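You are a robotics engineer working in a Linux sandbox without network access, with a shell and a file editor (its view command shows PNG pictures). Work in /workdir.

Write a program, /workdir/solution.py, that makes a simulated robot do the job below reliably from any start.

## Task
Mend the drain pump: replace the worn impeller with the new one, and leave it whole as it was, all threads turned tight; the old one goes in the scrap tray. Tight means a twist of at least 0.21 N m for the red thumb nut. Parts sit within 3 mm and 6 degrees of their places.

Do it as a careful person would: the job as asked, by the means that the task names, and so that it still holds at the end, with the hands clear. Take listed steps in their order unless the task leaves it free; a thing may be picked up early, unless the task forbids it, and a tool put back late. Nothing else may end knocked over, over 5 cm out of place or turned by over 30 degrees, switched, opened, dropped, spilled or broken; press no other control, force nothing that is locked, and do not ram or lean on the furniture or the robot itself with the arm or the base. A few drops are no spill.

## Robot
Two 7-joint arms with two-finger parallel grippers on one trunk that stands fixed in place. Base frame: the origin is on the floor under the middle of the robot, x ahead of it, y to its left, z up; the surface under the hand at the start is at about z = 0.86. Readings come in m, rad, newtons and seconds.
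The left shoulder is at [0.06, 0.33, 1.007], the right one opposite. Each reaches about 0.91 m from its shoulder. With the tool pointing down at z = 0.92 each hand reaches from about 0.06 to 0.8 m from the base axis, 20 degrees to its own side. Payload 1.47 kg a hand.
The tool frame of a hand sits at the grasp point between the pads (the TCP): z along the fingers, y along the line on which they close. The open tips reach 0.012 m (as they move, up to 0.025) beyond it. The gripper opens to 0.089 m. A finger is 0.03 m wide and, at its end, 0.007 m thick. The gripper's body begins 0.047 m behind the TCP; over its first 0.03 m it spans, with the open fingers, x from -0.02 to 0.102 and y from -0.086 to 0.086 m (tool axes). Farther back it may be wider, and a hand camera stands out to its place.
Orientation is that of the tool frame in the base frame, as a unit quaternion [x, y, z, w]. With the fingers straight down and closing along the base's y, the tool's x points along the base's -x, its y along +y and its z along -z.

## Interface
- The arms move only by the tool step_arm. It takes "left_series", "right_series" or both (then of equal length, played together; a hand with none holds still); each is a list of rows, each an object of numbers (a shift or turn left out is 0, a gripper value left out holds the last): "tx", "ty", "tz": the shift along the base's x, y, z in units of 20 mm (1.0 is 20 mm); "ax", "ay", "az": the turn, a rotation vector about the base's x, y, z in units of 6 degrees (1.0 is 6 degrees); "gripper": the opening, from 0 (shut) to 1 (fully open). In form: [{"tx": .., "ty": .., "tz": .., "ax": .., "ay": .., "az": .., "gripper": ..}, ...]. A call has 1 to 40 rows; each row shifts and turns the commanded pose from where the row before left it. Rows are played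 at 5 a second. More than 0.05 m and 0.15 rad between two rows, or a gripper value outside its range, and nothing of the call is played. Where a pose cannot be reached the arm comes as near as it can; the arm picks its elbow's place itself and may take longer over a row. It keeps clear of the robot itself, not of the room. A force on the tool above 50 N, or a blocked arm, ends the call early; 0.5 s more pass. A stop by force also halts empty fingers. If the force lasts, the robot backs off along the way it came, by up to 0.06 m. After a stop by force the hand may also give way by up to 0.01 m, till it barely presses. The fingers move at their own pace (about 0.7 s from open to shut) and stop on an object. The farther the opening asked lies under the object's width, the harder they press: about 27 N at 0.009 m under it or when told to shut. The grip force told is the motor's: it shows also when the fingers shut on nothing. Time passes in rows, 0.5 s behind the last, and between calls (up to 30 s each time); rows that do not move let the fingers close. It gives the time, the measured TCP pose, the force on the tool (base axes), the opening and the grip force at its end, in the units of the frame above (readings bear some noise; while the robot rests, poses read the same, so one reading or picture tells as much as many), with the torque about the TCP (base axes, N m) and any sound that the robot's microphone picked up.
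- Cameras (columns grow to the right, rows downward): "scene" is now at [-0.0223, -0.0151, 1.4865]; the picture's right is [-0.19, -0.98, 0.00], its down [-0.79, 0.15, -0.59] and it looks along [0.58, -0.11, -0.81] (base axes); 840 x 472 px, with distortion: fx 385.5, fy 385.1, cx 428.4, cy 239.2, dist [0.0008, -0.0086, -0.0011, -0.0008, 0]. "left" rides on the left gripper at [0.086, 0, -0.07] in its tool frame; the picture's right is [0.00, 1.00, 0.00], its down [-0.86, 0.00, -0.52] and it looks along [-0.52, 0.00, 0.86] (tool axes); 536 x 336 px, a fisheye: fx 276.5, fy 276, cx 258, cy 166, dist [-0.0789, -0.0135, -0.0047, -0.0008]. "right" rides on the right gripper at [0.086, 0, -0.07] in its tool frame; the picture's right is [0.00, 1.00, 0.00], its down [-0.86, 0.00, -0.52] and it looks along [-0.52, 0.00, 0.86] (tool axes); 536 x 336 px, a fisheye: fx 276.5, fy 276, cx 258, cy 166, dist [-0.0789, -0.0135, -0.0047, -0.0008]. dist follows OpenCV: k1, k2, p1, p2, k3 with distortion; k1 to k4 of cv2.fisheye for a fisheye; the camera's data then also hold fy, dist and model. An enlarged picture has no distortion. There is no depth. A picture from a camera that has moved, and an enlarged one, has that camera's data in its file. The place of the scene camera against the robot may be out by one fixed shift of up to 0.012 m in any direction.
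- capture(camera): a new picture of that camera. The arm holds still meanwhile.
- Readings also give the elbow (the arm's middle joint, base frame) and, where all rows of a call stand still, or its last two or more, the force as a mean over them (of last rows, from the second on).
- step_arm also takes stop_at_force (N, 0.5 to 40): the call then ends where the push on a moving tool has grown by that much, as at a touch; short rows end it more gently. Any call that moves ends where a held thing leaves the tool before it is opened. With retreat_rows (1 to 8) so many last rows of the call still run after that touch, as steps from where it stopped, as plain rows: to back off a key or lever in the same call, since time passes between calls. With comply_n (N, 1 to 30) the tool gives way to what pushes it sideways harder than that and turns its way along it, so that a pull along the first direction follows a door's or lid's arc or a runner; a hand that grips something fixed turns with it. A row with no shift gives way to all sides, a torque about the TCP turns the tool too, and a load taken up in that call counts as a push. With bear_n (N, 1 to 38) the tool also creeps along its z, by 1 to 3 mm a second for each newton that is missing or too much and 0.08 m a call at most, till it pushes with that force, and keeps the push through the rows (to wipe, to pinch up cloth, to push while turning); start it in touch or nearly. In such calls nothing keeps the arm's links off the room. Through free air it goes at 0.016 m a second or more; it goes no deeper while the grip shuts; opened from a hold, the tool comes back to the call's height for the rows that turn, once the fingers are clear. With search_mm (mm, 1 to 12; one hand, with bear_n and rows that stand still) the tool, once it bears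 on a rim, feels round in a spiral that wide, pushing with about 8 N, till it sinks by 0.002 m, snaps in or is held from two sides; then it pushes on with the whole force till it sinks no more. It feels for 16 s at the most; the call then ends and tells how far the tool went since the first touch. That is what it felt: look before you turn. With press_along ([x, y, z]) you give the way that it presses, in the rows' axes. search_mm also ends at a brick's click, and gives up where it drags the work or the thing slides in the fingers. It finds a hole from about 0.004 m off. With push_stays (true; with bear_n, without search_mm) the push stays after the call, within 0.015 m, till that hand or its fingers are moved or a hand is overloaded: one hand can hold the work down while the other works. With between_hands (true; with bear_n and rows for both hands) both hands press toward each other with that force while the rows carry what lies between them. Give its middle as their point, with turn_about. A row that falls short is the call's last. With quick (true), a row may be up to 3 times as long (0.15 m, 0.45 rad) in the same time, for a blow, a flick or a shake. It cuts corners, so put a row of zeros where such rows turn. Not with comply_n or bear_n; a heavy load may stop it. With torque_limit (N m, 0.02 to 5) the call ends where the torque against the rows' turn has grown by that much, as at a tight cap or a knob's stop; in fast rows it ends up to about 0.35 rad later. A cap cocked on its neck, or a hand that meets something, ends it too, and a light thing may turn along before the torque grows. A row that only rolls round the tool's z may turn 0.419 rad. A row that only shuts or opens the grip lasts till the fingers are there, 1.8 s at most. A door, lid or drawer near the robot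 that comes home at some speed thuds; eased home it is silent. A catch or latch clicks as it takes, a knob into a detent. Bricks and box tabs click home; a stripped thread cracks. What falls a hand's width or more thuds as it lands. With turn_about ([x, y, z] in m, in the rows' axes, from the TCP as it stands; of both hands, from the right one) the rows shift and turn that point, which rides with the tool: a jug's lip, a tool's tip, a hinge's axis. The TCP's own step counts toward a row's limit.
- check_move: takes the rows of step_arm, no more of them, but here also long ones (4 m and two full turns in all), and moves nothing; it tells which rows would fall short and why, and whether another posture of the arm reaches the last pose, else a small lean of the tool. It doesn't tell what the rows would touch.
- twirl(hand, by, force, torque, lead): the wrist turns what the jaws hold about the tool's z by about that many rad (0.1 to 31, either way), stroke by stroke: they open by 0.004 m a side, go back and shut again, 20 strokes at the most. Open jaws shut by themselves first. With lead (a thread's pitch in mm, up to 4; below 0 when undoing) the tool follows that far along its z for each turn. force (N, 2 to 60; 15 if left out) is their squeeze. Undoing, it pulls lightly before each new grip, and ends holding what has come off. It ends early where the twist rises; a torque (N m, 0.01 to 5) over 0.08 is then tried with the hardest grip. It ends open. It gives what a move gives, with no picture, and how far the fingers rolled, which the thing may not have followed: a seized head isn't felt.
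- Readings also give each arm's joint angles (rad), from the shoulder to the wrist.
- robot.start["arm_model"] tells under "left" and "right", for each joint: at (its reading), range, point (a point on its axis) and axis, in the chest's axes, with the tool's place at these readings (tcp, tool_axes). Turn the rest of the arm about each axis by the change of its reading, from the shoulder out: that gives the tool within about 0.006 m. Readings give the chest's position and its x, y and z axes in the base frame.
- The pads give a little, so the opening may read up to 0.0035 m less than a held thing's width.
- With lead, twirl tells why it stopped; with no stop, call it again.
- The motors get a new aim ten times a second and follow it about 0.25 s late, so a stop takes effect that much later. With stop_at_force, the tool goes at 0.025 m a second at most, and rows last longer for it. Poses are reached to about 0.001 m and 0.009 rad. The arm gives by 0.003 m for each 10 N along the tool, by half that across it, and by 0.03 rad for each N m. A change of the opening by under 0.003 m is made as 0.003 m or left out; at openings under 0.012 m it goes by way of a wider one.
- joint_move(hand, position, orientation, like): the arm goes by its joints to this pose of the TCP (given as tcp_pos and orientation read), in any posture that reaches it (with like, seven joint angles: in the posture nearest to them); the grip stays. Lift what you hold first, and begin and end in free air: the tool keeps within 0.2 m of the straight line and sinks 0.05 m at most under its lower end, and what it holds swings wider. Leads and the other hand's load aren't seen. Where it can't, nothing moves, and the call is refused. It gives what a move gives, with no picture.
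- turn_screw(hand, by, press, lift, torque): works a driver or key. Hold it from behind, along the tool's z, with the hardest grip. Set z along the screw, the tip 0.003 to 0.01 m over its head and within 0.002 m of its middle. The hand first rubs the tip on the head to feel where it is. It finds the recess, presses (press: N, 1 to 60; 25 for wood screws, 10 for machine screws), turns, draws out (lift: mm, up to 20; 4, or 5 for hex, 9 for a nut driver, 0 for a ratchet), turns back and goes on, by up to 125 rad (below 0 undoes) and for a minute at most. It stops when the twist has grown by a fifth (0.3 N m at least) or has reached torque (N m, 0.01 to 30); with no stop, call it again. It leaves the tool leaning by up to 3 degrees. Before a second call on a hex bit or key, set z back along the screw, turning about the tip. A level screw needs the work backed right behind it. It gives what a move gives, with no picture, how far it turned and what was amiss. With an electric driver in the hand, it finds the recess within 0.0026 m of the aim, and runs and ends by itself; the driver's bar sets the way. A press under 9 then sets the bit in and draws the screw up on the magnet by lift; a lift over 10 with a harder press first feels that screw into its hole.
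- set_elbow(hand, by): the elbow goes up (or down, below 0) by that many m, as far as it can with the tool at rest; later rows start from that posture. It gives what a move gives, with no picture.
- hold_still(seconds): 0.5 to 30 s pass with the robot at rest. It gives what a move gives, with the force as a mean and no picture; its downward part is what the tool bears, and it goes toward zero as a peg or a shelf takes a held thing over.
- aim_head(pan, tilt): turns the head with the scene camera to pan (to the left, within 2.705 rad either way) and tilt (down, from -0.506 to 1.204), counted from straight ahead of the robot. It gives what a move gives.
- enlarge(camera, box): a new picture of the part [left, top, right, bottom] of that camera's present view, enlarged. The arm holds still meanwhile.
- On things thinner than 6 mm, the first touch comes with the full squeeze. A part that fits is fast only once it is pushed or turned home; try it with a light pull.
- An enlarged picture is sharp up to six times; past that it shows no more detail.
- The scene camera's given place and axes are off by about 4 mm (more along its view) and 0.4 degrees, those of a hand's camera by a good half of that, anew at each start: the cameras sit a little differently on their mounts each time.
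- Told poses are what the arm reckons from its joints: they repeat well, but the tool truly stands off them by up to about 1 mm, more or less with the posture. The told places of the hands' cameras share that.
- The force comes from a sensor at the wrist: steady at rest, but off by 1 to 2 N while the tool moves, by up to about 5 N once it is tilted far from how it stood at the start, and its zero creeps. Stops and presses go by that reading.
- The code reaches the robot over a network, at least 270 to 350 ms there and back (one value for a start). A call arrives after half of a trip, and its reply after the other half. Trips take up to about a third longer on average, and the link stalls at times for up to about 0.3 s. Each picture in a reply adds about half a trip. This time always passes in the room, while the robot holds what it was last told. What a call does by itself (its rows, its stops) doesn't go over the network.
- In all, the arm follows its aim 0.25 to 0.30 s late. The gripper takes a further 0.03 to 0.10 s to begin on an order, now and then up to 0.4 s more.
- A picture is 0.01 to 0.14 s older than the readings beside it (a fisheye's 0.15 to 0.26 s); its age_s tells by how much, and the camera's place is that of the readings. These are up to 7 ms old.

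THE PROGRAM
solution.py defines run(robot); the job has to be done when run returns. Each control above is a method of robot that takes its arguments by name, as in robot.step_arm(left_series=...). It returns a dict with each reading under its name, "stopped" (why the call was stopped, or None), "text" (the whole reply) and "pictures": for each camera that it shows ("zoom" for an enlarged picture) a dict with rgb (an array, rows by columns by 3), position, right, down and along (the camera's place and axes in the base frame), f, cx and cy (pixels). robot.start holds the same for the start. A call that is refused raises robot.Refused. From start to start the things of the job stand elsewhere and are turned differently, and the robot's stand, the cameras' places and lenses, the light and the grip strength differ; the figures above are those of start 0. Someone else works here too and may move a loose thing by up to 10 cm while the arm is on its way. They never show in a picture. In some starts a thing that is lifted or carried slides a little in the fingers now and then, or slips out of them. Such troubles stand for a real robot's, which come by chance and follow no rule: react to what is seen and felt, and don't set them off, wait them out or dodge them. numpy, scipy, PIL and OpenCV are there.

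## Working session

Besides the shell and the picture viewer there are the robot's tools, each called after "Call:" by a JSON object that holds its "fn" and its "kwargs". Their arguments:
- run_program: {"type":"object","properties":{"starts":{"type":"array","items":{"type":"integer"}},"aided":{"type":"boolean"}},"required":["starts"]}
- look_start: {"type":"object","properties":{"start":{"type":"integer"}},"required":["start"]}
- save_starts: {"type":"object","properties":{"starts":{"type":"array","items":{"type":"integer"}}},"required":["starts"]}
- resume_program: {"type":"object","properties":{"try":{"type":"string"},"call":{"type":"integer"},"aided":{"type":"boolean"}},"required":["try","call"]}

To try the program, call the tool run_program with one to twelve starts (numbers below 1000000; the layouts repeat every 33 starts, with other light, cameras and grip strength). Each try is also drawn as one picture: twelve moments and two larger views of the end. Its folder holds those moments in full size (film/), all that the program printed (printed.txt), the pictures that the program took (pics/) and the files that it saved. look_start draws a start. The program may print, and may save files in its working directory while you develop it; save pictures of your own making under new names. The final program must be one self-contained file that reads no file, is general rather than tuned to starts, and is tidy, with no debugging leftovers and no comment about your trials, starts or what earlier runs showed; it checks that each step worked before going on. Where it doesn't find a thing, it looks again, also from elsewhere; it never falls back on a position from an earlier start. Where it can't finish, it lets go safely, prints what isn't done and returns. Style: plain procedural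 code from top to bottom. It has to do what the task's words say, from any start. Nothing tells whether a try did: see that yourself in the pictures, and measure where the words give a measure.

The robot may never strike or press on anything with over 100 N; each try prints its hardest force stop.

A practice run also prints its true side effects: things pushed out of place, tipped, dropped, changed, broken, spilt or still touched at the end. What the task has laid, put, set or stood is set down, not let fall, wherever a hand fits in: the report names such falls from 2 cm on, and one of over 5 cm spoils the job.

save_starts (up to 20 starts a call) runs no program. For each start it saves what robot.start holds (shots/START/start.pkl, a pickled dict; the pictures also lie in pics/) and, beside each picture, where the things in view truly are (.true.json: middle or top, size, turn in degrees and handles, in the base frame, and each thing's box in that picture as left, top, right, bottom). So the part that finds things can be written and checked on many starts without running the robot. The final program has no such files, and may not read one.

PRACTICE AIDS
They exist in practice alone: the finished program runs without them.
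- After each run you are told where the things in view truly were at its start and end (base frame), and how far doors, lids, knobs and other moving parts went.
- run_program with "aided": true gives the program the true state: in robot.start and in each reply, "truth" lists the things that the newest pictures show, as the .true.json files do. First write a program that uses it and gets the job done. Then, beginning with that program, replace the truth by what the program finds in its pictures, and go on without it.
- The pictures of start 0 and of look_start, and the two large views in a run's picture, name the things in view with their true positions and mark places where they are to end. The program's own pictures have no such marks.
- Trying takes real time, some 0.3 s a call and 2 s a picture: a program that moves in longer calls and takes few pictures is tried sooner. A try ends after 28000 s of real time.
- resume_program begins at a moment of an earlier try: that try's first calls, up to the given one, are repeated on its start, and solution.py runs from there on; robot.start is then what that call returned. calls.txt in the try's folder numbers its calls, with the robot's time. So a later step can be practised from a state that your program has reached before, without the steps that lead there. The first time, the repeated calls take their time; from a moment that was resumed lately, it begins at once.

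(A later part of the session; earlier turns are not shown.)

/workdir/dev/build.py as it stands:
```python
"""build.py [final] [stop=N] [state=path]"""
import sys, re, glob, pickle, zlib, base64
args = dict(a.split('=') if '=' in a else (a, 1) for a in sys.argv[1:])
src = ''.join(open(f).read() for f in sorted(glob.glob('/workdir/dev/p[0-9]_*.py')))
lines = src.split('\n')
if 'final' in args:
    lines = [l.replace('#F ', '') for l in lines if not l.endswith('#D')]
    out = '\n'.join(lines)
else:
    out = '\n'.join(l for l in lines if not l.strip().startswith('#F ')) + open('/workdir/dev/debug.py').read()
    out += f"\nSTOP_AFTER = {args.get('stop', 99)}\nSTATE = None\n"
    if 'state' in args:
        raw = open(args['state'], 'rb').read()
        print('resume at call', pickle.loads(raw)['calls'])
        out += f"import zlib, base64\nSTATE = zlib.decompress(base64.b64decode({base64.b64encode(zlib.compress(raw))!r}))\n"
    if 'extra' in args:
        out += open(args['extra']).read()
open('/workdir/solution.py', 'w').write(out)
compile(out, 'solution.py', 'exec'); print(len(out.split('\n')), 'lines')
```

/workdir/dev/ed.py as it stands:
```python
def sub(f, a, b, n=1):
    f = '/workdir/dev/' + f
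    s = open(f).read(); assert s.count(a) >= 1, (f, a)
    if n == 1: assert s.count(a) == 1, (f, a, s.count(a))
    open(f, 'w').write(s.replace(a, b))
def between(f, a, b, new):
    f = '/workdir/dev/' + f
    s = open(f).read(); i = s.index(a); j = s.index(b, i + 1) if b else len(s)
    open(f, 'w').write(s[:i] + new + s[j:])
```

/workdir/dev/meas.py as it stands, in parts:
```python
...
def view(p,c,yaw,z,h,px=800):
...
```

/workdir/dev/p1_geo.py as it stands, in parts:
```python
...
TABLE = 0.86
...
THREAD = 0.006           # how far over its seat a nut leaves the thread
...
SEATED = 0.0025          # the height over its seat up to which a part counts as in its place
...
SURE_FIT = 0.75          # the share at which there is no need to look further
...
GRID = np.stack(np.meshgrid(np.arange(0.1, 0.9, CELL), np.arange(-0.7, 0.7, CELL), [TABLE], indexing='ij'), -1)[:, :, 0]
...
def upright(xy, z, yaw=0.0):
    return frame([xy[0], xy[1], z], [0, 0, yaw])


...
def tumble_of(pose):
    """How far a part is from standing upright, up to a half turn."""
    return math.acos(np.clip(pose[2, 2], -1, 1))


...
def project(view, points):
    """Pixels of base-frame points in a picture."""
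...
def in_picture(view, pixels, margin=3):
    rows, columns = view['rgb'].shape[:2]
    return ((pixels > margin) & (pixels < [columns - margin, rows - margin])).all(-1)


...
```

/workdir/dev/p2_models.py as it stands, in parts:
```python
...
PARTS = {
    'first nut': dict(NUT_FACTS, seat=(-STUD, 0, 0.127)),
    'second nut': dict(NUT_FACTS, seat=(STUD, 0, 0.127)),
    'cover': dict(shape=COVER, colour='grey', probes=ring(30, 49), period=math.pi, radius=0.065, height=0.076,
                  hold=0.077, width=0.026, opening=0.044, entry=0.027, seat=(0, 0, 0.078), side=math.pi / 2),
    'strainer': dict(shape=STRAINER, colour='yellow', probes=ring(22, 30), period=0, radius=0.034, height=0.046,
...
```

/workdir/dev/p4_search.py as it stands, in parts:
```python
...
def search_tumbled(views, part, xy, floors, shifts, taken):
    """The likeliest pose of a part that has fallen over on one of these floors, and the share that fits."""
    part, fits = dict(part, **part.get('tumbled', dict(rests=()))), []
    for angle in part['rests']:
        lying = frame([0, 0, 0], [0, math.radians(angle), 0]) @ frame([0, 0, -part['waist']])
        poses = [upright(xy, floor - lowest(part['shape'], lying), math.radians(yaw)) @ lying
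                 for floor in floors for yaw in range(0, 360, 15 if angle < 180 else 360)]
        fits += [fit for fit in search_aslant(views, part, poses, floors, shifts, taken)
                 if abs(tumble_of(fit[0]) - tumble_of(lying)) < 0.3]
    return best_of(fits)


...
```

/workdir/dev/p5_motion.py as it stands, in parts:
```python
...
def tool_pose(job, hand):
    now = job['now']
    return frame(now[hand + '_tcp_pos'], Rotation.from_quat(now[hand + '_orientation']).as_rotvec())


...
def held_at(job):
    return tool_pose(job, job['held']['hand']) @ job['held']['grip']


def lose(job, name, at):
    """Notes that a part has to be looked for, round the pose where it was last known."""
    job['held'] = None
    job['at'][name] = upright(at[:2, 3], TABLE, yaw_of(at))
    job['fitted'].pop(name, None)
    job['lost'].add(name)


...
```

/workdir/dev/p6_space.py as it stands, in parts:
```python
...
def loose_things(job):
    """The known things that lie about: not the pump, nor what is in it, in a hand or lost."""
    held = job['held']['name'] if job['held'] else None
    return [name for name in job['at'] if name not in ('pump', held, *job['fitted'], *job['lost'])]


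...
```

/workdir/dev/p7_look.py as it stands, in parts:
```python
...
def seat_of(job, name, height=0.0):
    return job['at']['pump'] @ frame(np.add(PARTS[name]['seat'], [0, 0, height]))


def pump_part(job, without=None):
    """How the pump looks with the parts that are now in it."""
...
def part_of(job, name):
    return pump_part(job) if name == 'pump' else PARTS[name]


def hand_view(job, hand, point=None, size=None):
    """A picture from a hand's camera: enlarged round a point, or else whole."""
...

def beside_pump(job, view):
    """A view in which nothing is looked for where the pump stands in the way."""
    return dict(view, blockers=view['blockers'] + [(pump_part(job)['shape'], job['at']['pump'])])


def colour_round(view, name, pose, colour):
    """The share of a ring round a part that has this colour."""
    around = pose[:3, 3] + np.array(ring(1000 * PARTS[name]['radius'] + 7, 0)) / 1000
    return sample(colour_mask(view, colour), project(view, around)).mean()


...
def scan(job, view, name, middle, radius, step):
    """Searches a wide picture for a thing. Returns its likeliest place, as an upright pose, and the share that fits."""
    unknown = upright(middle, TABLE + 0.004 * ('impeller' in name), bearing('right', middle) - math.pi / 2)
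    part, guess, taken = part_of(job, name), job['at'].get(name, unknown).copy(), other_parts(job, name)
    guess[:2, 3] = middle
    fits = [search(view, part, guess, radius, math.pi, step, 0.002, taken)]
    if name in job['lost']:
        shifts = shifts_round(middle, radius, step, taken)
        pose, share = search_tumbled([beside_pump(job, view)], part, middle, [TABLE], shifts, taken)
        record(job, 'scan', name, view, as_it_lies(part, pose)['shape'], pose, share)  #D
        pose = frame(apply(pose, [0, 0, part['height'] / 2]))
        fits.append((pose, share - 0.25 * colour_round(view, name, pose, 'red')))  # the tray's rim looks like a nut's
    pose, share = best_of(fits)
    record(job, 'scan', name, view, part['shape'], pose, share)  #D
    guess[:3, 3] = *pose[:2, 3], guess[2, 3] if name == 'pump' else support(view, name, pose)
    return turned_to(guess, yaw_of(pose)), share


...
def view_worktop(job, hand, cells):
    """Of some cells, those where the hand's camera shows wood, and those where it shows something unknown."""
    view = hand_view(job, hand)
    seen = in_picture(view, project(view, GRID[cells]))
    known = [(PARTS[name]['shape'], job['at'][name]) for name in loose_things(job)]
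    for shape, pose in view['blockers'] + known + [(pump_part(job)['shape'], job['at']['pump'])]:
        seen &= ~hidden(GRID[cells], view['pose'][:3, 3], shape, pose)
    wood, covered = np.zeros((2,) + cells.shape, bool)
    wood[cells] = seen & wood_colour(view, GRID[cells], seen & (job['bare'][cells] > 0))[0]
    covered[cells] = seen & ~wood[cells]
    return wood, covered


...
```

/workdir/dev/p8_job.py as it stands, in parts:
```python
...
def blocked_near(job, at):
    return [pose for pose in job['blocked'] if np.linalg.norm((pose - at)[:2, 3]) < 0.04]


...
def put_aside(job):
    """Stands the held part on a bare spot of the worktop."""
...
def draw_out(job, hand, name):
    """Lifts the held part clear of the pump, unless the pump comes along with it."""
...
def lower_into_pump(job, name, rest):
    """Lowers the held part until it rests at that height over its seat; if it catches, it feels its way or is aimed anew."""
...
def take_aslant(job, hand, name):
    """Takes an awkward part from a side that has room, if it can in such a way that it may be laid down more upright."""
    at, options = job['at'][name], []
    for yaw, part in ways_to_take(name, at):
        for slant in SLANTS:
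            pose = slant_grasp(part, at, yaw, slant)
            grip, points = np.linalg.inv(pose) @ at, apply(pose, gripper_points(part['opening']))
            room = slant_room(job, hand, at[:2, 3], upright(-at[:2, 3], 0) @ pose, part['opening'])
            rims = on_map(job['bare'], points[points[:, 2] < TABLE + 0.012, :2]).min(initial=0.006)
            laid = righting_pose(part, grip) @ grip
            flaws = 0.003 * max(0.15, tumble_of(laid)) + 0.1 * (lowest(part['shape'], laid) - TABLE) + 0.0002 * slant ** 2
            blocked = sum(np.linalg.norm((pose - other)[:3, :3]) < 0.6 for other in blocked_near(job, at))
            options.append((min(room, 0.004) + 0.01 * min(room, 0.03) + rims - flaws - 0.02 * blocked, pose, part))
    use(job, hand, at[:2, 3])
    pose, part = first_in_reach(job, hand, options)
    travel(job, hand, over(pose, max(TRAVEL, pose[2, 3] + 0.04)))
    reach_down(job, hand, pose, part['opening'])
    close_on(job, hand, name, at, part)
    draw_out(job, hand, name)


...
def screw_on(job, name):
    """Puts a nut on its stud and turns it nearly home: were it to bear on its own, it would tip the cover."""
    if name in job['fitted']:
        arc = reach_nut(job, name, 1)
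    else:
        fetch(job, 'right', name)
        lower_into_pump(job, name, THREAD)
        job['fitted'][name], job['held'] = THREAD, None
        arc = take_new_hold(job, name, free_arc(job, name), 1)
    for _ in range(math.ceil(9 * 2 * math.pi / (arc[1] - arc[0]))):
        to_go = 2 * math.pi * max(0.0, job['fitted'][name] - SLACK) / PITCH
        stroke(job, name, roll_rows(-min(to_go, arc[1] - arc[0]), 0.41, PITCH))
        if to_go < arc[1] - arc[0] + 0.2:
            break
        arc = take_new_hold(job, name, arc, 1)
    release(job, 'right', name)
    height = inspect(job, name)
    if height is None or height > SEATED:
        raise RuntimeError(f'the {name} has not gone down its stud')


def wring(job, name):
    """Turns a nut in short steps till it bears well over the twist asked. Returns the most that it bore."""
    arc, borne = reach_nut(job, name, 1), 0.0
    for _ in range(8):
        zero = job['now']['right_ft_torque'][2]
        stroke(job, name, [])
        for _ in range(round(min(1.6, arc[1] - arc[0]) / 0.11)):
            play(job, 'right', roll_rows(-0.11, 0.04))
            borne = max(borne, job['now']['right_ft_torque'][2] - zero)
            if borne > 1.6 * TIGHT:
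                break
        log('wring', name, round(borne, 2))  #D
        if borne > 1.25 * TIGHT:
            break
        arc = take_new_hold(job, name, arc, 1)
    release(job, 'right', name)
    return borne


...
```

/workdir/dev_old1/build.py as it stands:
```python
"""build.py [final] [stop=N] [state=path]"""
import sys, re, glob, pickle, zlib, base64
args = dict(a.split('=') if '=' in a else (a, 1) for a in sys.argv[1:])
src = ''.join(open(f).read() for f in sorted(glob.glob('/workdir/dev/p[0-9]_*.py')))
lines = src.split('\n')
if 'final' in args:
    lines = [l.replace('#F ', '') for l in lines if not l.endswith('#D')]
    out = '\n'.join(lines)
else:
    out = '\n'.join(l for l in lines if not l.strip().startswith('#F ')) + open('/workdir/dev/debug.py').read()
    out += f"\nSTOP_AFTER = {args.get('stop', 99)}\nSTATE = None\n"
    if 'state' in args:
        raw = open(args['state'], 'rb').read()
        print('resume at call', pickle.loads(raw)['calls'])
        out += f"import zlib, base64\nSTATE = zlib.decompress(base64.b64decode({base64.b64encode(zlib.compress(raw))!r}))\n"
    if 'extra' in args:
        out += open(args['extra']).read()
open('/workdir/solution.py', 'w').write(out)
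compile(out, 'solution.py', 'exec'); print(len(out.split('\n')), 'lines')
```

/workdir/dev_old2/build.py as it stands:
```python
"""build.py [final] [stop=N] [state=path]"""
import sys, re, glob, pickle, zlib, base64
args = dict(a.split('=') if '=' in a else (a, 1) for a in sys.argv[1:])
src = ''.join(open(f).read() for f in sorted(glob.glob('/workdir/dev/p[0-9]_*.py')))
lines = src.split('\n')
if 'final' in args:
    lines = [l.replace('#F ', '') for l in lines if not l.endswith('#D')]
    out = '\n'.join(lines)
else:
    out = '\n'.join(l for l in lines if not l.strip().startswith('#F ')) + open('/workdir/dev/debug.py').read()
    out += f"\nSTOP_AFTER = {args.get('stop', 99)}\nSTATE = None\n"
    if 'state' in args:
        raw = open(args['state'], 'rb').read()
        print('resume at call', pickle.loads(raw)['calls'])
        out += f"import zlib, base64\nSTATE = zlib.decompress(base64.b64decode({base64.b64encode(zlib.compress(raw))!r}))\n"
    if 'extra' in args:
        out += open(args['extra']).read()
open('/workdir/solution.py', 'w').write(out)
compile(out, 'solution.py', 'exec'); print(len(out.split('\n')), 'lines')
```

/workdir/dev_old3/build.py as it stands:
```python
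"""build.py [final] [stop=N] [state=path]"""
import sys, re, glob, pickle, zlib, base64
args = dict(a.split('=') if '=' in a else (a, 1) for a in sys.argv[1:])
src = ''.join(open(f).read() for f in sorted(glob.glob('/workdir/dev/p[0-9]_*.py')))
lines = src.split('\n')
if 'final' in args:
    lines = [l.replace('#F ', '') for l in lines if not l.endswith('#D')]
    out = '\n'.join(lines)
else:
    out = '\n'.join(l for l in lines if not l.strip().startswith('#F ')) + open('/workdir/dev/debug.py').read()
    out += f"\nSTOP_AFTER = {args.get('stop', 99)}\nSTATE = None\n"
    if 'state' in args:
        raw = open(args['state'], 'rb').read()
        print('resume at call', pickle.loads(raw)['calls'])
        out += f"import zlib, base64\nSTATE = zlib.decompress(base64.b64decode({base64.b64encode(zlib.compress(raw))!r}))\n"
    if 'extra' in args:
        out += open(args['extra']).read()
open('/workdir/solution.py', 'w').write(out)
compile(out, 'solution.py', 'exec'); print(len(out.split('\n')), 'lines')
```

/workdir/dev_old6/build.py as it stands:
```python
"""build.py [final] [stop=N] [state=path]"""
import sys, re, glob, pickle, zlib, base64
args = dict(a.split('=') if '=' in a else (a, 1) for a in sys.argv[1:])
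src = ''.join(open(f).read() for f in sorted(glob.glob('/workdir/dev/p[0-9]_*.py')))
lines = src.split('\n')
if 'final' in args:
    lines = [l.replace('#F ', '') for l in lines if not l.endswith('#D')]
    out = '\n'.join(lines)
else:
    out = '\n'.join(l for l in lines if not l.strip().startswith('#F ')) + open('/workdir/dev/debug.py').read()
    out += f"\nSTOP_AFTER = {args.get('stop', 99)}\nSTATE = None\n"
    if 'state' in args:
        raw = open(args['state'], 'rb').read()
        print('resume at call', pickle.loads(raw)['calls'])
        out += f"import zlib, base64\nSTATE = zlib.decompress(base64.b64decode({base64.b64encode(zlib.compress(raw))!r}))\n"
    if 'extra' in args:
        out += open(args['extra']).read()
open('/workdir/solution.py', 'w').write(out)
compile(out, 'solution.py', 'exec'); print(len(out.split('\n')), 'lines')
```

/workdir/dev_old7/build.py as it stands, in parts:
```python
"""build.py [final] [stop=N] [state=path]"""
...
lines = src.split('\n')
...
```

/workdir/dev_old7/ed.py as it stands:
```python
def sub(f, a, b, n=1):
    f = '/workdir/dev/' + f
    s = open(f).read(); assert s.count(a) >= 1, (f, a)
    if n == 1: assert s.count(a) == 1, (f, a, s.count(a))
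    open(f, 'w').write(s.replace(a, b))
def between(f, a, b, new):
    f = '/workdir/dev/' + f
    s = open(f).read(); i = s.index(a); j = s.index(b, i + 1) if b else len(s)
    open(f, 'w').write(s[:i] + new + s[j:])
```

```bash
cd /workdir; grep -nE "^option|TROUBLE|^DROP\[|^laid" runs/046_start303/log.txt | cut -c1-170; grep -n "fallen" runs/046_start303/log.txt | sed -n 1,12p | cut -c1-170
```

```text
91:DROP[first nut,pump,23]
93:!!!!! TROUBLE take off the first nut the first nut slipped out of the fingers ['remove:1769', 'unscrew:1684', 'draw_out:1413', 'check_hold:648']
207:DROP[second nut,pump,67]
209:!!!!! TROUBLE take off the second nut the second nut slipped out of the fingers ['remove:1769', 'unscrew:1684', 'draw_out:1421', 'go:667', 'check_hold:648']
227:option 0.0046 [ 0.451 -0.114  1.016] twist 76 slant 52
231:!!!!! TROUBLE take off the second nut the fingers met something on their way down ['recover:1603', 'take_aslant:1552', 'reach_down:1287']
249:option 0.0046 [ 0.439 -0.102  1.016] twist -46 slant 52
253:!!!!! TROUBLE take off the second nut the fingers met something on their way down ['recover:1603', 'take_aslant:1552', 'reach_down:1287']
271:option 0.0046 [ 0.449 -0.094  1.016] twist -121 slant 52
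275:!!!!! TROUBLE take off the second nut the fingers met something on their way down ['recover:1603', 'take_aslant:1552', 'reach_down:1287']
293:option 0.0045 [ 0.439 -0.106  1.016] twist -16 slant 52
297:!!!!! TROUBLE take off the second nut the fingers met something on their way down ['recover:1603', 'take_aslant:1552', 'reach_down:1287']
315:option 0.0042 [ 0.456 -0.108  1.016] twist 121 slant 52
319:!!!!! TROUBLE take off the second nut the fingers met something on their way down ['recover:1603', 'take_aslant:1552', 'reach_down:1287']
337:option 0.0041 [ 0.448 -0.1    1.018] twist 59 slant -30
344:option 0.0252 [ 0.318 -0.19   0.888] twist 106 slant 52
351:laid second nut [ 0.3098 -0.1779  0.8822] 98 -0.9
400:DROP[cover,pump,68]
402:!!!!! TROUBLE take off the cover the cover slipped out of the fingers ['remove:1771', 'take_out:1406', 'draw_out:1421', 'go:667', 'check_hold:648']
525:DROP[new impeller,table,48]
527:!!!!! TROUBLE fit the new impeller the new impeller slipped out of the fingers ['put_in:1484', 'lower_into_pump:1450', 'find:1175', 'travel:689', 'go:667', 'check_hol
566:!!!!! TROUBLE fit the new impeller the new impeller is not where it seems to be ['recover:1599', 'track_down:1117']
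99:  <12> fallen first nut share=0.84 at=[418.2, -15.6, 993.1] yaw=-0.0 tilt=0.7 err=[0.2, -0.6, 0.1] dyaw=76.0 truetilt=0
100:  <13> fallen first nut share=0.84 at=[418.2, -15.6, 993.1] yaw=-0.0 tilt=0.7 err=[0.2, -0.6, 0.1] dyaw=76.0 truetilt=0
101:  <14> fallen first nut share=0.84 at=[418.2, -15.6, 993.1] yaw=-0.0 tilt=0.7 err=[0.2, -0.6, 0.1] dyaw=76.0 truetilt=0
106:  <15> fallen first nut share=0.98 at=[418.2, -15.8, 993.7] yaw=-0.0 tilt=0.2 err=[0.2, -0.8, 0.7] dyaw=76.0 truetilt=0
107:  <16> fallen first nut share=0.98 at=[418.2, -15.8, 993.7] yaw=-0.0 tilt=0.2 err=[0.2, -0.8, 0.7] dyaw=76.0 truetilt=0
108:  <17> fallen first nut share=0.98 at=[418.2, -15.8, 993.7] yaw=-0.0 tilt=0.2 err=[0.2, -0.8, 0.7] dyaw=76.0 truetilt=0
215:  <23> fallen second nut share=0.94 at=[448.5, -104.2, 1003.0] yaw=-180.0 tilt=179.7 err=[-0.5, -0.2, 0.0] dyaw=-174.0 truetilt=180
216:  <24> fallen second nut share=0.94 at=[448.5, -104.2, 1003.0] yaw=-180.0 tilt=179.7 err=[-0.5, -0.2, 0.0] dyaw=-174.0 truetilt=180
217:  <25> fallen second nut share=0.94 at=[448.5, -104.2, 1003.0] yaw=-180.0 tilt=179.7 err=[-0.5, -0.2, 0.0] dyaw=-174.0 truetilt=180
222:  <26> fallen second nut share=0.96 at=[448.8, -104.1, 1003.5] yaw=180.0 tilt=179.8 err=[-0.2, -0.2, 0.5] dyaw=-174.0 truetilt=180
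223:  <27> fallen second nut share=0.96 at=[448.8, -104.1, 1003.5] yaw=180.0 tilt=179.8 err=[-0.2, -0.2, 0.5] dyaw=-174.0 truetilt=180
224:  <28> fallen second nut share=0.96 at=[448.8, -104.1, 1003.5] yaw=180.0 tilt=179.8 err=[-0.2, -0.2, 0.5] dyaw=-174.0 truetilt=180
```

```bash
cd /workdir; cp -r dev dev_old8; cat > tmp/e.py <<'EOF'
from ed import *
between('p7_look.py', 'def beside_pump', 'def colour_round', '''def among_known(job, view):
    """A view in which nothing is looked for where known things stand in the way."""
    known = [(part_of(job, name)['shape'], job['at'][name]) for name in loose_things(job) + ['pump']]
    return dict(view, blockers=view['blockers'] + known)


''')
sub('p7_look.py', 'beside_pump(', 'among_known(', 2)
sub('p7_look.py', '''    view = hand_view(job, hand)
    seen = in_picture(view, project(view, GRID[cells]))
    known = [(PARTS[name]['shape'], job['at'][name]) for name in loose_things(job)]
    for shape, pose in view['blockers'] + known + [(pump_part(job)['shape'], job['at']['pump'])]:
''', '''    view = among_known(job, hand_view(job, hand))
    seen = in_picture(view, project(view, GRID[cells]))
    for shape, pose in view['blockers']:
''')
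sub('p7_look.py', '''        fits.append((pose, share - 0.25 * colour_round(view, name, pose, 'red')))  # the tray's rim looks like a nut's
''', '''        share -= 0.25 * colour_round(view, name, pose, 'red')  # the tray's rim looks like a nut's
        fits.append((pose, min(share, SURE_FIT - (1.02 - share) / 2)))  # one picture is never sure of a fallen part
''')
sub('p4_search.py', "- tumble_of(lying)) < 0.3]", "- tumble_of(lying)) < max(0.3, angle / 360)]")
sub('p8_job.py', '''            blocked = sum(np.linalg.norm((pose - other)[:3, :3]) < 0.6 for other in blocked_near(job, at))
            options.append((min(room, 0.004) + 0.01 * min(room, 0.03) + rims - flaws - 0.02 * blocked, pose, part))
''', '''            for other in blocked_near(job, at):  # a pose that was blocked tells against its like, and against its slant
                flaws += 0.02 * (np.linalg.norm((pose - other)[:3, :3]) < 0.6) + 0.002 * (abs(pose[2, 0] - other[2, 0]) < 0.1)
            options.append((min(room, 0.004) + 0.01 * min(room, 0.03) + rims - flaws, pose, part))
''')
sub('p8_job.py', '''        lower_into_pump(job, name, THREAD)
        job['fitted']''', '''        lower_into_pump(job, name, THREAD)
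        if (held_at(job) - seat_of(job, name))[2, 3] < THREAD - SEATED:  # there is no collar under its head
            draw_out(job, 'right', name)
            put_aside(job)
            lose(job, name, job['at'][name])
            raise RuntimeError(f'the {name} is upside down')
        job['fitted']''')
sub('p8_job.py', '''    for _ in range(8):
        try:''', '''    for _ in range(12):
        try:''')
EOF
cd dev; PYTHONPATH=. python ../tmp/e.py; cd ..; python dev/build.py; grep -n "=====" runs/046_start308/log.txt | tail -5; sed -n 528,545p runs/046_start308/log.txt | cut -c1-200; sed -n 578,590p runs/046_start308/log.txt | cut -c1-250; cat tmp/x4.tpl
```

```text
1928 lines
501:===== step 8 put back the cover calls=424 t=1046.5 wall=2107
528:===== step 9 screw on the first nut calls=445 t=1093.8 wall=2209
689:===== step 10 screw on the second nut calls=587 t=1426.8 wall=2824
770:===== step 11 tighten the nuts calls=663 t=1598.8 wall=3220
876:===== end calls=751 t=1752.6 wall=3611
===== step 9 screw on the first nut calls=445 t=1093.8 wall=2209
  [446] t=1097 r n=5 p=[420.8, -164.5, 1090.2] yaw=34.9 e=[0.0, -0.3, 0.2] F=[0.3, -0.6, 0.2] T=[0.11, 0.05, -0.03] g=38.4  
  <108> glance first nut share=1.00 at=[420.4, -164.6, 860.1] yaw=-102.3 tilt=0.0 err=[0.4, -0.6, 0.1] dyaw=76.7 truetilt=0
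arm room first nut 0.044
  [448] t=1099 r n=2 p=[420.3, -164.2, 1049.9] yaw=34.8 e=[-0.1, 0.4, -0.1] F=[0.2, -0.5, 0.1] T=[0.08, 0.04, -0.02] g=38.4  
  [449] t=1105 r n=24 p=[420.1, -164.5, 932.5] yaw=34.8 e=[-0.3, 0.1, 0.5] F=[0.0, -0.8, 0.6] T=[0.14, -0.02, -0.01] g=38.4 {'stop_at_force': 8} 
  <109> glance first nut share=1.00 at=[420.4, -164.6, 860.1] yaw=-102.3 tilt=0.0 err=[0.4, -0.6, 0.1] dyaw=76.7 truetilt=0
  [451] t=1107 r n=1 p=[420.1, -164.4, 910.7] yaw=34.8 e=[-0.3, 0.2, -0.3] F=[0.2, -0.9, -0.1] T=[0.14, 0.01, -0.02] g=38.4  
  [452] t=1109 r n=5 p=[420.9, -164.7, 887.3] yaw=34.3 e=[0.5, -0.1, 0.3] F=[0.2, -0.9, 0.4] T=[0.16, 0.01, -0.02] g=38.4 {'stop_at_force': 6} 
  [453] t=1110 r n=2 p=[420.9, -164.7, 887.6] yaw=34.3 e=[0.2, -0.1, 0.4] F=[0.3, -0.9, 0.7] T=[0.14, 0.01, -0.02] g=27.9  
  [454] t=1112 r n=3 p=[420.5, -164.7, 907.0] yaw=34.3 e=[-0.2, -0.1, -0.2] F=[0.2, -0.6, 0.2] T=[0.1, 0.01, -0.03] g=27.9  
DROP[first nut,table,46]
  [455] t=1117 r n=20 p=[422.5, 0.1, 1090.0] yaw=96.6 e=[-0.4, 0.4, 0.0] F=[0.2, -0.6, 0.0] T=[0.11, 0.02, -0.02] g=16.8  
!!!!! TROUBLE screw on the first nut the first nut slipped out of the fingers ['screw_on:1695', 'lower_into_pump:1450', 'find:1175', 'travel:689', 'go:667', 'check_hold:648']
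  [456] t=1119 r n=2 p=[422.6, -0.2, 1090.1] yaw=96.6 e=[0.1, -0.3, 0.1] F=[0.3, -0.8, 0.5] T=[0.14, 0.02, -0.02] g=39.7  
  [457] t=1120 r n=2 p=[422.9, -0.2, 1090.1] yaw=96.6 e=[0.4, -0.3, 0.1] F=[0.5, -0.9, 0.7] T=[0.14, 0.05, -0.03] g=39.7 {'stop_at_force': 12} 
  [458] t=1125 r n=18 p=[412.0, -7.3, 1104.4] yaw=-51.7 e=[-0.1, 0.7, -0.6] F=[0.0, -0.6, 0.1] T=[0.1, -0.03, -0.03] g=69.5  
  [460] t=1129 r n=12 p=[409.6, -36.6, 1104.7] yaw=40.0 e=[0.4, -0.1, -0.3] F=[0.1, -0.6, 0.5] T=[0.09, 0.0, -0.02] g=69.5  
arm room first nut 0.066
  [486] t=1202 r n=2 p=[388.2, -120.9, 1089.8] yaw=-74.8 e=[-0.2, -0.2, -0.2] F=[0.1, -0.8, 0.2] T=[0.14, 0.0, -0.02] g=69.5  
  [487] t=1203 r n=1 p=[388.2, -121.2, 1050.3] yaw=-74.8 e=[-0.2, -0.5, 0.3] F=[0.3, -0.5, 0.4] T=[0.08, 0.03, -0.02] g=37.6  
  [488] t=1210 r n=27 p=[388.6, -120.8, 915.1] yaw=-74.8 e=[0.2, -0.1, -0.7] F=[0.5, -0.9, 0.3] T=[0.16, 0.07, -0.02] g=37.6 {'stop_at_force': 8} 
  [489] t=1212 r n=5 p=[389.4, -120.8, 892.5] yaw=-74.8 e=[1.0, -0.1, 0.7] F=[-0.1, -1.4, 3.4] T=[0.2, -0.03, -0.02] g=37.6 {'stop_at_force': 6} 
  [490] t=1213 r n=1 p=[388.5, -120.9, 892.1] yaw=-74.8 e=[0.1, -0.2, 0.3] F=[1.5, -0.8, 2.4] T=[0.14, 0.0, -0.03] g=38.0  
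  [491] t=1215 r n=2 p=[388.2, -121.0, 893.5] yaw=-74.3 e=[0.0, 0.0, 0.0] F=[0.4, -0.6, 1.1] T=[0.11, 0.04, -0.01] g=27.3  stopped in row 2 (right hand): the force on the tool passed 
  [492] t=1218 r n=9 p=[388.1, -121.1, 919.3] yaw=-74.3 e=[-0.1, -0.1, -0.2] F=[0.2, -0.5, 0.0] T=[0.09, 0.0, -0.02] g=27.3 {'stop_at_force': 7} 
  [493] t=1221 r n=13 p=[388.1, -121.2, 1089.9] yaw=-74.3 e=[-0.0, -0.1, -0.1] F=[0.3, -0.5, 0.1] T=[0.1, 0.01, -0.01] g=27.3  
  [494] t=1226 r n=21 p=[421.7, -5.5, 1089.9] yaw=97.3 e=[-1.0, -0.1, -0.1] F=[0.0, -0.9, 0.2] T=[0.16, -0.02, -0.01] g=27.3  
  <126> glance pump share=0.75 at=[425.2, -23.5, 860.8] yaw=-83.6 tilt=0.1 err=[1.3, -0.5, 0.8] dyaw=0.4 truetilt=0
  <127> hold first nut share=0.89 at=[421.6, -8.5, 1056.5] yaw=173.7 tilt=17.3 err=[-0.3, -2.2, -4.9] dyaw=126.7 truetilt=162
spots 0.021 0 {'first nut': [0.3, 0.004]}

# resume right after a slip (practice only)
_debug_begin = debug_begin
def debug_begin(robot):
    p, job = _debug_begin(robot)
    job['now'] = robot.start
    job['aim']['right'] = tool_pose(job, 'right')
    lose(job, 'NAME', job['aim']['right'])
    back_off(job)
    return p, job
```

```bash
cd /workdir; cat > tmp/e.py <<'EOF'
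from ed import *
sub('p7_look.py', "min(share, SURE_FIT - (1.02 - share) / 2)", "min(share, 0.24 + share / 2)")
EOF
cd dev; PYTHONPATH=. python ../tmp/e.py; cd ..; sed "s/NAME/first nut/" tmp/x4.tpl > tmp/x4.py; python dev/build.py stop=9 state=runs/046_start308/state9.pkl extra=tmp/x4.py; sed -n 596,604p runs/046_start308/log.txt | cut -c1-200
```

```text
resume at call 445
1940 lines
  [502] t=1241 r n=6 p=[302.4, 0.2, 899.5] yaw=134.7 S=12 e=[-0.1, -0.2, 0.2] F=[0.3, -0.8, 0.5] T=[0.11, 0.01, -0.02] g=27.3 {'stop_at_force': 4} 
  [503] t=1245 r n=15 p=[302.0, 0.5, 889.6] yaw=134.8 S=12 e=[0.0, 0.0, 0.0] F=[0.3, -1.0, 0.6] T=[0.13, 0.0, -0.03] g=27.3 {'stop_at_force': 3} stopped in row 14 (right hand): the force on the tool c
set down first nut [0.2996 0.0042 0.8563]
  [504] t=1246 r n=2 p=[301.9, 0.6, 889.6] yaw=134.8 S=12 e=[-0.1, 0.1, 0.0] F=[0.4, -0.7, 0.6] T=[0.11, 0.03, -0.02] g=38.4  
  [505] t=1248 r n=3 p=[302.4, 0.6, 919.6] yaw=134.7 S=12 e=[0.4, 0.1, 0.0] F=[0.4, -0.6, 0.5] T=[0.09, 0.03, -0.03] g=38.4  
!!!!! TROUBLE screw on the first nut the first nut has turned in the fingers ['screw_on:1695', 'lower_into_pump:1454']
  [506] t=1249 r n=2 p=[302.4, 0.7, 919.5] yaw=134.7 S=12 e=[0.0, 0.1, -0.1] F=[0.5, -0.7, 0.4] T=[0.1, 0.05, -0.03] g=44.3  
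  [507] t=1258 r n=14 p=[302.4, 0.2, 1089.5] yaw=134.5 e=[0.0, -0.4, -0.5] F=[-0.1, -0.9, 0.5] T=[0.14, -0.04, 0.0] g=44.3 {'stop_at_force': 12} 
  [508] t=1259 r n=1 p=[299.5, 4.4, 1089.6] yaw=134.5 e=[-0.1, 0.2, -0.4] F=[0.2, -0.9, 0.3] T=[0.16, 0.0, -0.01] g=38.4  
```

Call:
{"fn": "resume_program", "kwargs": {"try": "046_start308", "call": 455, "aided": true}}

```text
start 308: the program ran to its end; ended at 1685 s after 219 calls; force stops 0; side effects: none; picture: runs/047_start308/film.png
truly, at the start (base frame, m): drain pump motor middle [0.424, -0.023, 0.934], turned -84.0 degrees; new impeller middle [0.309, 0.17, 0.877], turned 87.0 degrees; pump cover middle [0.414, -0.024, 0.976], turned -84.0 degrees; red thumb nut middle [0.419, 0.03, 0.995], turned -84.0 degrees; red thumb nut middle [0.43, -0.076, 0.995], turned -84.0 degrees; drain scrap top [0.435, 0.21, 0.864], turned 90.0 degrees; spares dish middle [0.309, 0.17, 0.866], turned 87.0 degrees; scrap tray middle [0.435, 0.21, 0.866], turned 90.0 degrees; button back middle [0.529, 0.129, 0.862], turned 90.0 degrees; button press ram middle [0.73, 0.03, 1.123], slid to -0.0 (shut 0.0, open 0.092); button back middle [0.518, 0.084, 0.862], turned 90.0 degrees; silver bangle middle [0.55, 0.24, 0.864], turned 90.0 degrees; button back middle [0.526, -0.006, 0.862], turned 90.0 degrees; red thread spool middle [0.58, -0.23, 0.885], turned 90.0 degrees; cloth button shell middle [0.572, 0.102, 0.862], turned 90.0 degrees; button back middle [0.547, 0.051, 0.862], turned 90.0 degrees
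truly, at the end (base frame, m): drain pump motor middle [0.424, -0.023, 0.934], turned -84.0 degrees; new impeller middle [0.424, -0.022, 0.943], turned -145.0 degrees; pump cover middle [0.413, -0.023, 0.976], turned -84.0 degrees; red thumb nut middle [0.418, 0.03, 0.995], turned 46.0 degrees; red thumb nut middle [0.525, -0.131, 0.868], turned 152.0 degrees; worn impeller middle [0.436, 0.21, 0.877], turned 167.0 degrees; drain scrap top [0.435, 0.21, 0.864], turned 90.0 degrees; pump leaflet middle [0.502, -0.479, 0.993], turned -106.0 degrees
truly, parts that move: button press ram slides from 0 (shut) to 92 (open) mm: -0 at the start, -0 to -0 on the way, -0 at the end; bobbin winder power switch turns from 0 (shut) to 50 (open) degrees: -0 at the start, -0 to -0 on the way, -0 at the end; ultrasonic cleaner start button slides from 0 (shut) to 3 (open) mm: -0 at the start, -0 to -0 on the way, -0 at the end; ultrasonic cleaner lid turns from 0 (shut) to 100 (open) degrees: -0 at the start, -0 to -0 on the way, -0 at the end
```

```bash
cd /workdir; grep -nE "^option|TROUBLE|^DROP|^laid|^lowered|^height" runs/047_start308/log.txt | cut -c1-170; ls runs | tail -4
```

```text
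10:DROP fits 0.33 0.42 93
17:DROP fits 0.0 0.0 0
44:DROP fits 0.71 0.89 162
51:DROP fits 0.8 0.99 163
53:option -0.0073 [ 0.388 -0.118  0.89 ] twist -116 slant -15
61:option 0.0245 [ 0.284 -0.143  0.888] twist 65 slant 52
68:laid first nut [ 0.2814 -0.1294  0.8879] 130 -0.8
78:DROP fits 0.6 0.95 180
85:DROP fits 0.85 0.99 180
87:option 0.0048 [ 0.271 -0.114  0.889] twist 59 slant 52
96:option 0.025 [ 0.302 -0.141  0.89 ] twist -98 slant -30
103:laid first nut [ 0.2961 -0.1307  0.8774] 98 -0.5
113:DROP fits 0.46 0.73 88
120:DROP fits 0.58 0.9 88
122:option 0.0093 [ 0.293 -0.108  0.889] twist -105 slant 52
130:option 0.0259 [0.289 0.02  0.89 ] twist 48 slant -30
137:laid first nut [0.2922 0.0083 0.864 ] 6 -0.4
147:DROP fits 0.87 0.65 1
154:DROP fits 1.0 0.65 0
172:lowered first nut 0 20.4
205:height first nut 2.9
223:height first nut 1.8
249:height first nut -0.1
046_start307
046_start308
046_start309
047_start308
```

```bash
cd /workdir; cat > tmp/x6.py <<'EOF'

_debug_begin = debug_begin
def debug_begin(robot):
    p, job = _debug_begin(robot)
    job['now'] = robot.start
    job['aim']['right'] = tool_pose(job, 'right')
    job['at']['first nut'] = upright([0.2996, 0.0042], TABLE, 0)
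    return p, job
EOF
python dev/build.py stop=9 state=runs/046_start308/state9.pkl extra=tmp/x6.py
```

```text
resume at call 445
1938 lines
```

Call:
{"fn": "resume_program", "kwargs": {"try": "046_start308", "call": 507, "aided": true}}

```text
start 308: the program ran to its end; ended at 1784 s after 226 calls; force stops 1, the hardest at 50 N; side effects: none; picture: runs/048_start308/film.png
truly, at the start (base frame, m): drain pump motor middle [0.424, -0.023, 0.934], turned -84.0 degrees; new impeller middle [0.309, 0.17, 0.877], turned 87.0 degrees; pump cover middle [0.414, -0.024, 0.976], turned -84.0 degrees; red thumb nut middle [0.419, 0.03, 0.995], turned -84.0 degrees; red thumb nut middle [0.43, -0.076, 0.995], turned -84.0 degrees; drain scrap top [0.435, 0.21, 0.864], turned 90.0 degrees; spares dish middle [0.309, 0.17, 0.866], turned 87.0 degrees; scrap tray middle [0.435, 0.21, 0.866], turned 90.0 degrees; button back middle [0.529, 0.129, 0.862], turned 90.0 degrees; button press ram middle [0.73, 0.03, 1.123], slid to -0.0 (shut 0.0, open 0.092); button back middle [0.518, 0.084, 0.862], turned 90.0 degrees; silver bangle middle [0.55, 0.24, 0.864], turned 90.0 degrees; button back middle [0.526, -0.006, 0.862], turned 90.0 degrees; red thread spool middle [0.58, -0.23, 0.885], turned 90.0 degrees; cloth button shell middle [0.572, 0.102, 0.862], turned 90.0 degrees; button back middle [0.547, 0.051, 0.862], turned 90.0 degrees
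truly, at the end (base frame, m): drain pump motor middle [0.423, -0.023, 0.934], turned -83.0 degrees; pump cover middle [0.412, -0.024, 0.976], turned -83.0 degrees; red thumb nut middle [0.416, 0.03, 0.995], turned 168.0 degrees; red thumb nut middle [0.525, -0.131, 0.868], turned 152.0 degrees; worn impeller middle [0.436, 0.21, 0.877], turned 167.0 degrees; drain scrap top [0.435, 0.21, 0.864], turned 90.0 degrees; pump leaflet middle [0.502, -0.479, 0.993], turned -106.0 degrees
truly, parts that move: button press ram slides from 0 (shut) to 92 (open) mm: -0 at the start, -0 to -0 on the way, -0 at the end
screw on the first nut: the first nut does not come out
screw on the first nut: the first nut does not come out
```

```bash
cd /workdir; grep -nE "^option|TROUBLE|^DROP|^laid|^lowered|^height" runs/048_start308/log.txt | cut -c1-170; sed -n 18,75p runs/048_start308/log.txt | cut -c1-230
```

```text
20:lowered first nut 0 1.0
27:lowered first nut 1 1.3
38:lowered first nut 2 1.3
43:!!!!! TROUBLE screw on the first nut the first nut does not come out ['screw_on:1699', 'draw_out:1420']
52:DROP fits 0.71 0.85 179
59:DROP fits 0.7 0.99 180
61:option 0.0047 [0.415 0.039 1.022] twist -121 slant 52
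70:!!!!! TROUBLE screw on the first nut the first nut does not come out ['recover:1605', 'take_aslant:1556', 'draw_out:1420']
79:DROP fits 0.73 0.96 180
86:DROP fits 0.71 0.99 180
88:option 0.0048 [0.415 0.039 1.022] twist -121 slant 52
96:option 0.025 [ 0.302 -0.141  0.89 ] twist -98 slant -30
103:laid first nut [ 0.2967 -0.1307  0.8777] 98 -0.2
113:DROP fits 0.41 0.76 87
120:DROP fits 0.55 0.91 87
122:option 0.0094 [ 0.281 -0.115  0.889] twist -103 slant 52
130:option 0.0259 [0.289 0.02  0.89 ] twist 48 slant -30
137:laid first nut [0.2909 0.0088 0.8639] 5 -0.4
147:DROP fits 0.89 0.58 1
154:DROP fits 1.0 0.69 0
169:lowered first nut 0 6.1
192:height first nut 3.7
225:height first nut 1.3
253:height first nut -0.3
  [460] t=1287 r n=1 p=[418.9, 29.8, 1044.1] yaw=96.3 e=[0.3, -0.2, -0.3] F=[0.4, -0.3, 0.4] T=[0.07, 0.04, -0.02] g=27.3  
  [461] t=1290 r n=13 p=[418.7, 30.2, 1020.4] yaw=96.3 e=[-0.1, 0.3, 1.2] F=[0.0, -1.6, 1.6] T=[0.11, 0.09, -0.03] g=27.3 {'stop_at_force': 4} 
lowered first nut 0 1.0
  [462] t=1292 r n=5 p=[418.9, 30.2, 1044.6] yaw=96.3 e=[0.2, 0.1, 0.2] F=[0.2, -0.4, 0.3] T=[0.08, 0.01, -0.01] g=27.3  
  [463] t=1294 r n=4 p=[421.6, -0.3, 1090.0] yaw=96.6 e=[-0.4, -0.5, 0.0] F=[0.5, -0.6, 0.2] T=[0.11, 0.05, -0.01] g=27.3  
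  <6> glance pump share=0.73 at=[424.7, -23.2, 859.5] yaw=-83.3 tilt=0.1 err=[0.7, -0.1, -0.5] dyaw=0.7 truetilt=0
  <7> hold first nut share=0.89 at=[421.7, -0.8, 1058.0] yaw=-39.7 tilt=0.9 err=[-0.3, 0.3, -5.0] dyaw=-88.7 truetilt=179
  [466] t=1300 r n=17 p=[418.2, 30.1, 1044.1] yaw=96.8 e=[-0.1, -0.1, -0.2] F=[0.4, -0.5, 0.7] T=[0.1, 0.04, -0.01] g=27.3 {'stop_at_force': 5} 
  [467] t=1303 r n=13 p=[418.0, 29.8, 1020.6] yaw=96.8 e=[-0.2, -0.4, 1.4] F=[-1.1, -1.5, 3.0] T=[0.06, 0.02, -0.04] g=27.3 {'stop_at_force': 4} 
lowered first nut 1 1.3
  [468] t=1305 r n=5 p=[418.3, 29.8, 1043.6] yaw=96.8 e=[0.2, -0.1, -0.7] F=[0.2, -0.8, 0.1] T=[0.15, 0.01, -0.02] g=27.3  
  [469] t=1307 r n=3 p=[421.8, 0.9, 1089.9] yaw=96.3 e=[0.0, 0.5, -0.1] F=[0.0, -0.7, 0.0] T=[0.11, -0.01, -0.01] g=27.3  
  <8> glance pump share=0.81 at=[424.3, -23.4, 859.8] yaw=-83.0 tilt=0.1 err=[0.3, -0.3, -0.2] dyaw=1.0 truetilt=0
  <9> hold first nut share=0.92 at=[422.3, 0.1, 1057.8] yaw=-40.0 tilt=0.8 err=[0.3, 0.2, -4.2] dyaw=-89.0 truetilt=179
  [472] t=1313 r n=16 p=[417.7, 30.4, 1044.0] yaw=96.9 e=[-0.1, 0.5, -0.4] F=[0.2, -1.0, 0.8] T=[0.18, 0.0, -0.01] g=27.3 {'stop_at_force': 5} 
  [473] t=1314 r n=1 p=[417.7, 30.4, 1044.2] yaw=96.9 e=[-0.1, 0.5, -0.2] F=[0.2, -0.9, 0.6] T=[0.15, 0.01, -0.01] g=27.3  
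  [474] t=1315 r n=1 p=[417.7, 29.1, 1044.0] yaw=96.4 e=[-0.1, -0.8, -0.4] F=[0.3, -0.8, 0.5] T=[0.14, 0.02, -0.01] g=27.3  
  [475] t=1316 r n=1 p=[417.7, 30.5, 1044.3] yaw=96.9 e=[-0.1, 0.6, -0.1] F=[0.2, -0.8, 0.4] T=[0.14, 0.0, -0.02] g=27.3  
  [476] t=1317 r n=1 p=[418.0, 29.3, 1044.2] yaw=96.4 e=[0.2, -0.6, -0.2] F=[0.5, -0.5, 0.5] T=[0.1, 0.05, -0.01] g=27.3  
  [477] t=1321 r n=13 p=[417.6, 29.9, 1020.7] yaw=96.3 e=[0.0, 0.0, 0.0] F=[0.1, -0.8, 1.2] T=[0.15, 0.01, -0.04] g=27.3 {'stop_at_force': 4} stopped in row 13 (right hand): the force on the tool change
lowered first nut 2 1.3
  [478] t=1322 r n=9 p=[417.5, 29.9, 1020.7] yaw=96.3 e=[0.0, 0.0, 0.0] F=[-0.5, -1.0, 0.8] T=[0.09, 0.01, -0.04] g=27.3 {'stop_at_force': 7} stopped in row 3 (right hand): the force on the tool changed
  [479] t=1324 r n=1 p=[417.5, 29.9, 1020.7] yaw=96.3 e=[-0.1, -0.0, 0.0] F=[-0.3, -0.6, 0.6] T=[0.09, 0.02, -0.04] g=27.3 {'stop_at_force': 5} 
  [480] t=1325 r n=2 p=[418.4, 30.0, 1020.7] yaw=96.3 e=[0.9, 0.1, 0.0] F=[0.2, -0.6, 0.8] T=[0.12, 0.0, -0.02] g=38.4  
  [481] t=1327 r n=3 p=[417.9, 29.5, 1051.3] yaw=96.3 e=[0.4, -0.4, 0.6] F=[0.7, -0.5, 0.3] T=[0.1, 0.08, -0.02] g=38.4  
!!!!! TROUBLE screw on the first nut the first nut does not come out ['screw_on:1699', 'draw_out:1420']
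  [482] t=1328 r n=2 p=[417.9, 29.4, 1051.0] yaw=96.3 e=[0.0, -0.1, -0.3] F=[0.5, -0.4, 0.2] T=[0.09, 0.06, -0.02] g=44.3  
  [483] t=1331 r n=4 p=[418.6, 29.5, 1089.8] yaw=96.3 e=[0.7, 0.0, -0.2] F=[0.1, -0.6, 0.4] T=[0.11, 0.0, -0.02] g=44.3 {'stop_at_force': 12} 
  [484] t=1335 r n=18 p=[413.0, -8.5, 1103.6] yaw=-51.7 e=[0.9, -0.9, -1.4] F=[0.4, -0.2, 0.7] T=[0.06, 0.05, -0.02] g=70.3  
  [486] t=1339 r n=12 p=[409.0, -36.1, 1104.8] yaw=40.5 e=[-0.2, 0.1, -0.2] F=[0.2, -0.6, 0.3] T=[0.11, 0.01, -0.01] g=70.3  
  [488] t=1343 r n=12 p=[438.1, -38.0, 1104.9] yaw=131.6 e=[0.3, 0.2, -0.1] F=[0.1, -0.4, 0.1] T=[0.08, -0.01, -0.02] g=70.3  
  <10> fallen first nut share=0.85 at=[417.7, 29.3, 1008.8] yaw=-180.0 tilt=179.3 err=[0.7, 0.4, -0.2] dyaw=131.0 truetilt=180
  <11> fallen first nut share=0.85 at=[417.7, 29.3, 1008.8] yaw=-180.0 tilt=179.3 err=[0.7, 0.4, -0.2] dyaw=131.0 truetilt=180
  <12> fallen first nut share=0.85 at=[417.7, 29.3, 1008.8] yaw=-180.0 tilt=179.3 err=[0.7, 0.4, -0.2] dyaw=131.0 truetilt=180
DROP fits 0.71 0.85 179
  [490] t=1354 r n=3 p=[389.0, 56.7, 1104.7] yaw=136.6 e=[0.4, -0.1, -0.3] F=[0.4, -0.6, 0.7] T=[0.1, 0.02, -0.01] g=70.3  
  [492] t=1358 r n=12 p=[445.8, 58.1, 1105.3] yaw=45.0 e=[-0.1, 0.4, 0.3] F=[0.1, -0.6, 0.6] T=[0.11, -0.01, -0.02] g=70.3  
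  [494] t=1362 r n=12 p=[445.0, -0.5, 1104.7] yaw=-46.5 e=[-0.2, -0.9, -0.3] F=[0.5, -0.6, 0.5] T=[0.12, 0.05, -0.02] g=70.3  
  <13> fallen first nut share=0.99 at=[417.8, 29.2, 1009.3] yaw=180.0 tilt=179.8 err=[0.8, 0.2, 0.3] dyaw=131.0 truetilt=180
  <14> fallen first nut share=0.99 at=[417.8, 29.2, 1009.3] yaw=180.0 tilt=179.8 err=[0.8, 0.2, 0.3] dyaw=131.0 truetilt=180
  <15> fallen first nut share=0.99 at=[417.8, 29.2, 1009.3] yaw=180.0 tilt=179.8 err=[0.8, 0.2, 0.3] dyaw=131.0 truetilt=180
DROP fits 0.7 0.99 180
arm room first nut 0.366
option 0.0047 [0.415 0.039 1.022] twist -121 slant 52
  [497] t=1371 r n=4 p=[415.1, 38.8, 1090.1] yaw=-75.0 e=[-0.2, 0.1, 0.1] F=[0.4, -0.9, 0.4] T=[0.15, 0.03, -0.01] g=70.3  
  [498] t=1373 r n=7 p=[414.4, 39.2, 1046.3] yaw=-74.8 S=52 e=[-0.9, 0.5, 0.1] F=[-0.5, 0.4, 0.3] T=[0.01, -0.11, 0.04] g=40.3  
  [499] t=1375 r n=5 p=[415.4, 38.6, 1022.3] yaw=-74.8 S=52 e=[0.1, -0.1, 0.1] F=[-0.4, 0.2, 0.4] T=[0.03, -0.09, 0.04] g=40.3 {'stop_at_force': 6} 
  [500] t=1377 r n=2 p=[415.2, 38.5, 1022.1] yaw=-75.2 S=52 e=[-0.2, -0.1, -0.2] F=[-0.8, 0.2, 0.3] T=[-0.02, -0.01, -0.01] g=27.9  
  [501] t=1378 r n=9 p=[415.3, 38.5, 1022.5] yaw=-75.3 S=52 e=[0.0, 0.0, 0.0] F=[-0.1, 0.4, 0.4] T=[0.02, -0.07, 0.01] g=27.9 {'stop_at_force': 7} stopped in row 3 (right hand): the force on the tool changed
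  [502] t=1379 r n=1 p=[415.2, 38.5, 1022.2] yaw=-74.8 S=52 e=[-0.2, -0.1, -0.1] F=[-0.4, 0.4, 0.4] T=[0.01, -0.1, 0.03] g=27.5 {'stop_at_force': 5} 
  [503] t=1381 r n=2 p=[415.2, 38.5, 1022.2] yaw=-74.8 S=52 e=[-0.1, -0.1, -0.0] F=[-0.3, 0.2, 0.3] T=[0.0, -0.11, 0.03] g=39.9  
  [504] t=1382 r n=3 p=[415.5, 38.3, 1051.6] yaw=-74.7 S=52 e=[0.2, -0.3, -0.6] F=[-0.2, 0.3, 0.1] T=[0.0, -0.09, 0.01] g=39.9  
!!!!! TROUBLE screw on the first nut the first nut does not come out ['recover:1605', 'take_aslant:1556', 'draw_out:1420']
  [505] t=1384 r n=2 p=[415.4, 38.2, 1051.6] yaw=-74.7 S=52 e=[-0.1, -0.1, 0.0] F=[-0.3, 0.2, 0.4] T=[0.04, -0.09, 0.03] g=46.0  
  [506] t=1388 r n=10 p=[415.4, 38.7, 1090.0] yaw=-74.7 e=[-0.1, 0.4, 0.0] F=[-0.3, -0.1, 0.5] T=[0.05, -0.06, -0.02] g=46.0 {'stop_at_force': 12} 
  [507] t=1389 r n=3 p=[412.3, -7.9, 1104.7] yaw=-51.4 e=[0.2, -0.3, -0.3] F=[0.4, -0.6, 0.6] T=[0.1, 0.03, -0.02] g=69.9  
  [509] t=1393 r n=12 p=[409.2, -36.6, 1105.5] yaw=40.0 e=[0.0, -0.4, 0.5] F=[0.5, -0.6, 0.5] T=[0.11, 0.06, -0.02] g=69.9  
  [511] t=1397 r n=12 p=[438.0, -38.0, 1105.2] yaw=131.8 e=[0.2, 0.2, 0.2] F=[-0.2, -0.7, 0.7] T=[0.13, -0.06, -0.01] g=69.9  
```

```bash
cd /workdir; grep -n "passed" runs/048_start308/log.txt | cut -c1-230;  grep -n -i "force" runs/048_start308/calls.txt | grep -v stop_at | head -5; grep -c "passed" runs/04*/log.txt
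```

```text
runs/040_start284/log.txt:0
runs/041_start267/log.txt:0
runs/042_start210/log.txt:0
runs/042_start252/log.txt:0
runs/042_start267/log.txt:0
runs/042_start277/log.txt:0
runs/042_start284/log.txt:0
runs/042_start295/log.txt:0
runs/043_start201/log.txt:0
runs/043_start210/log.txt:0
runs/043_start222/log.txt:0
runs/043_start252/log.txt:0
runs/043_start267/log.txt:0
runs/043_start277/log.txt:0
runs/043_start284/log.txt:0
runs/043_start295/log.txt:0
runs/044_start252/log.txt:0
runs/045_start252/log.txt:0
runs/046_start300/log.txt:0
runs/046_start301/log.txt:0
runs/046_start302/log.txt:0
runs/046_start303/log.txt:0
runs/046_start304/log.txt:0
runs/046_start305/log.txt:0
runs/046_start306/log.txt:0
runs/046_start307/log.txt:0
runs/046_start308/log.txt:1
runs/046_start309/log.txt:0
runs/047_start308/log.txt:0
runs/048_start308/log.txt:0
```

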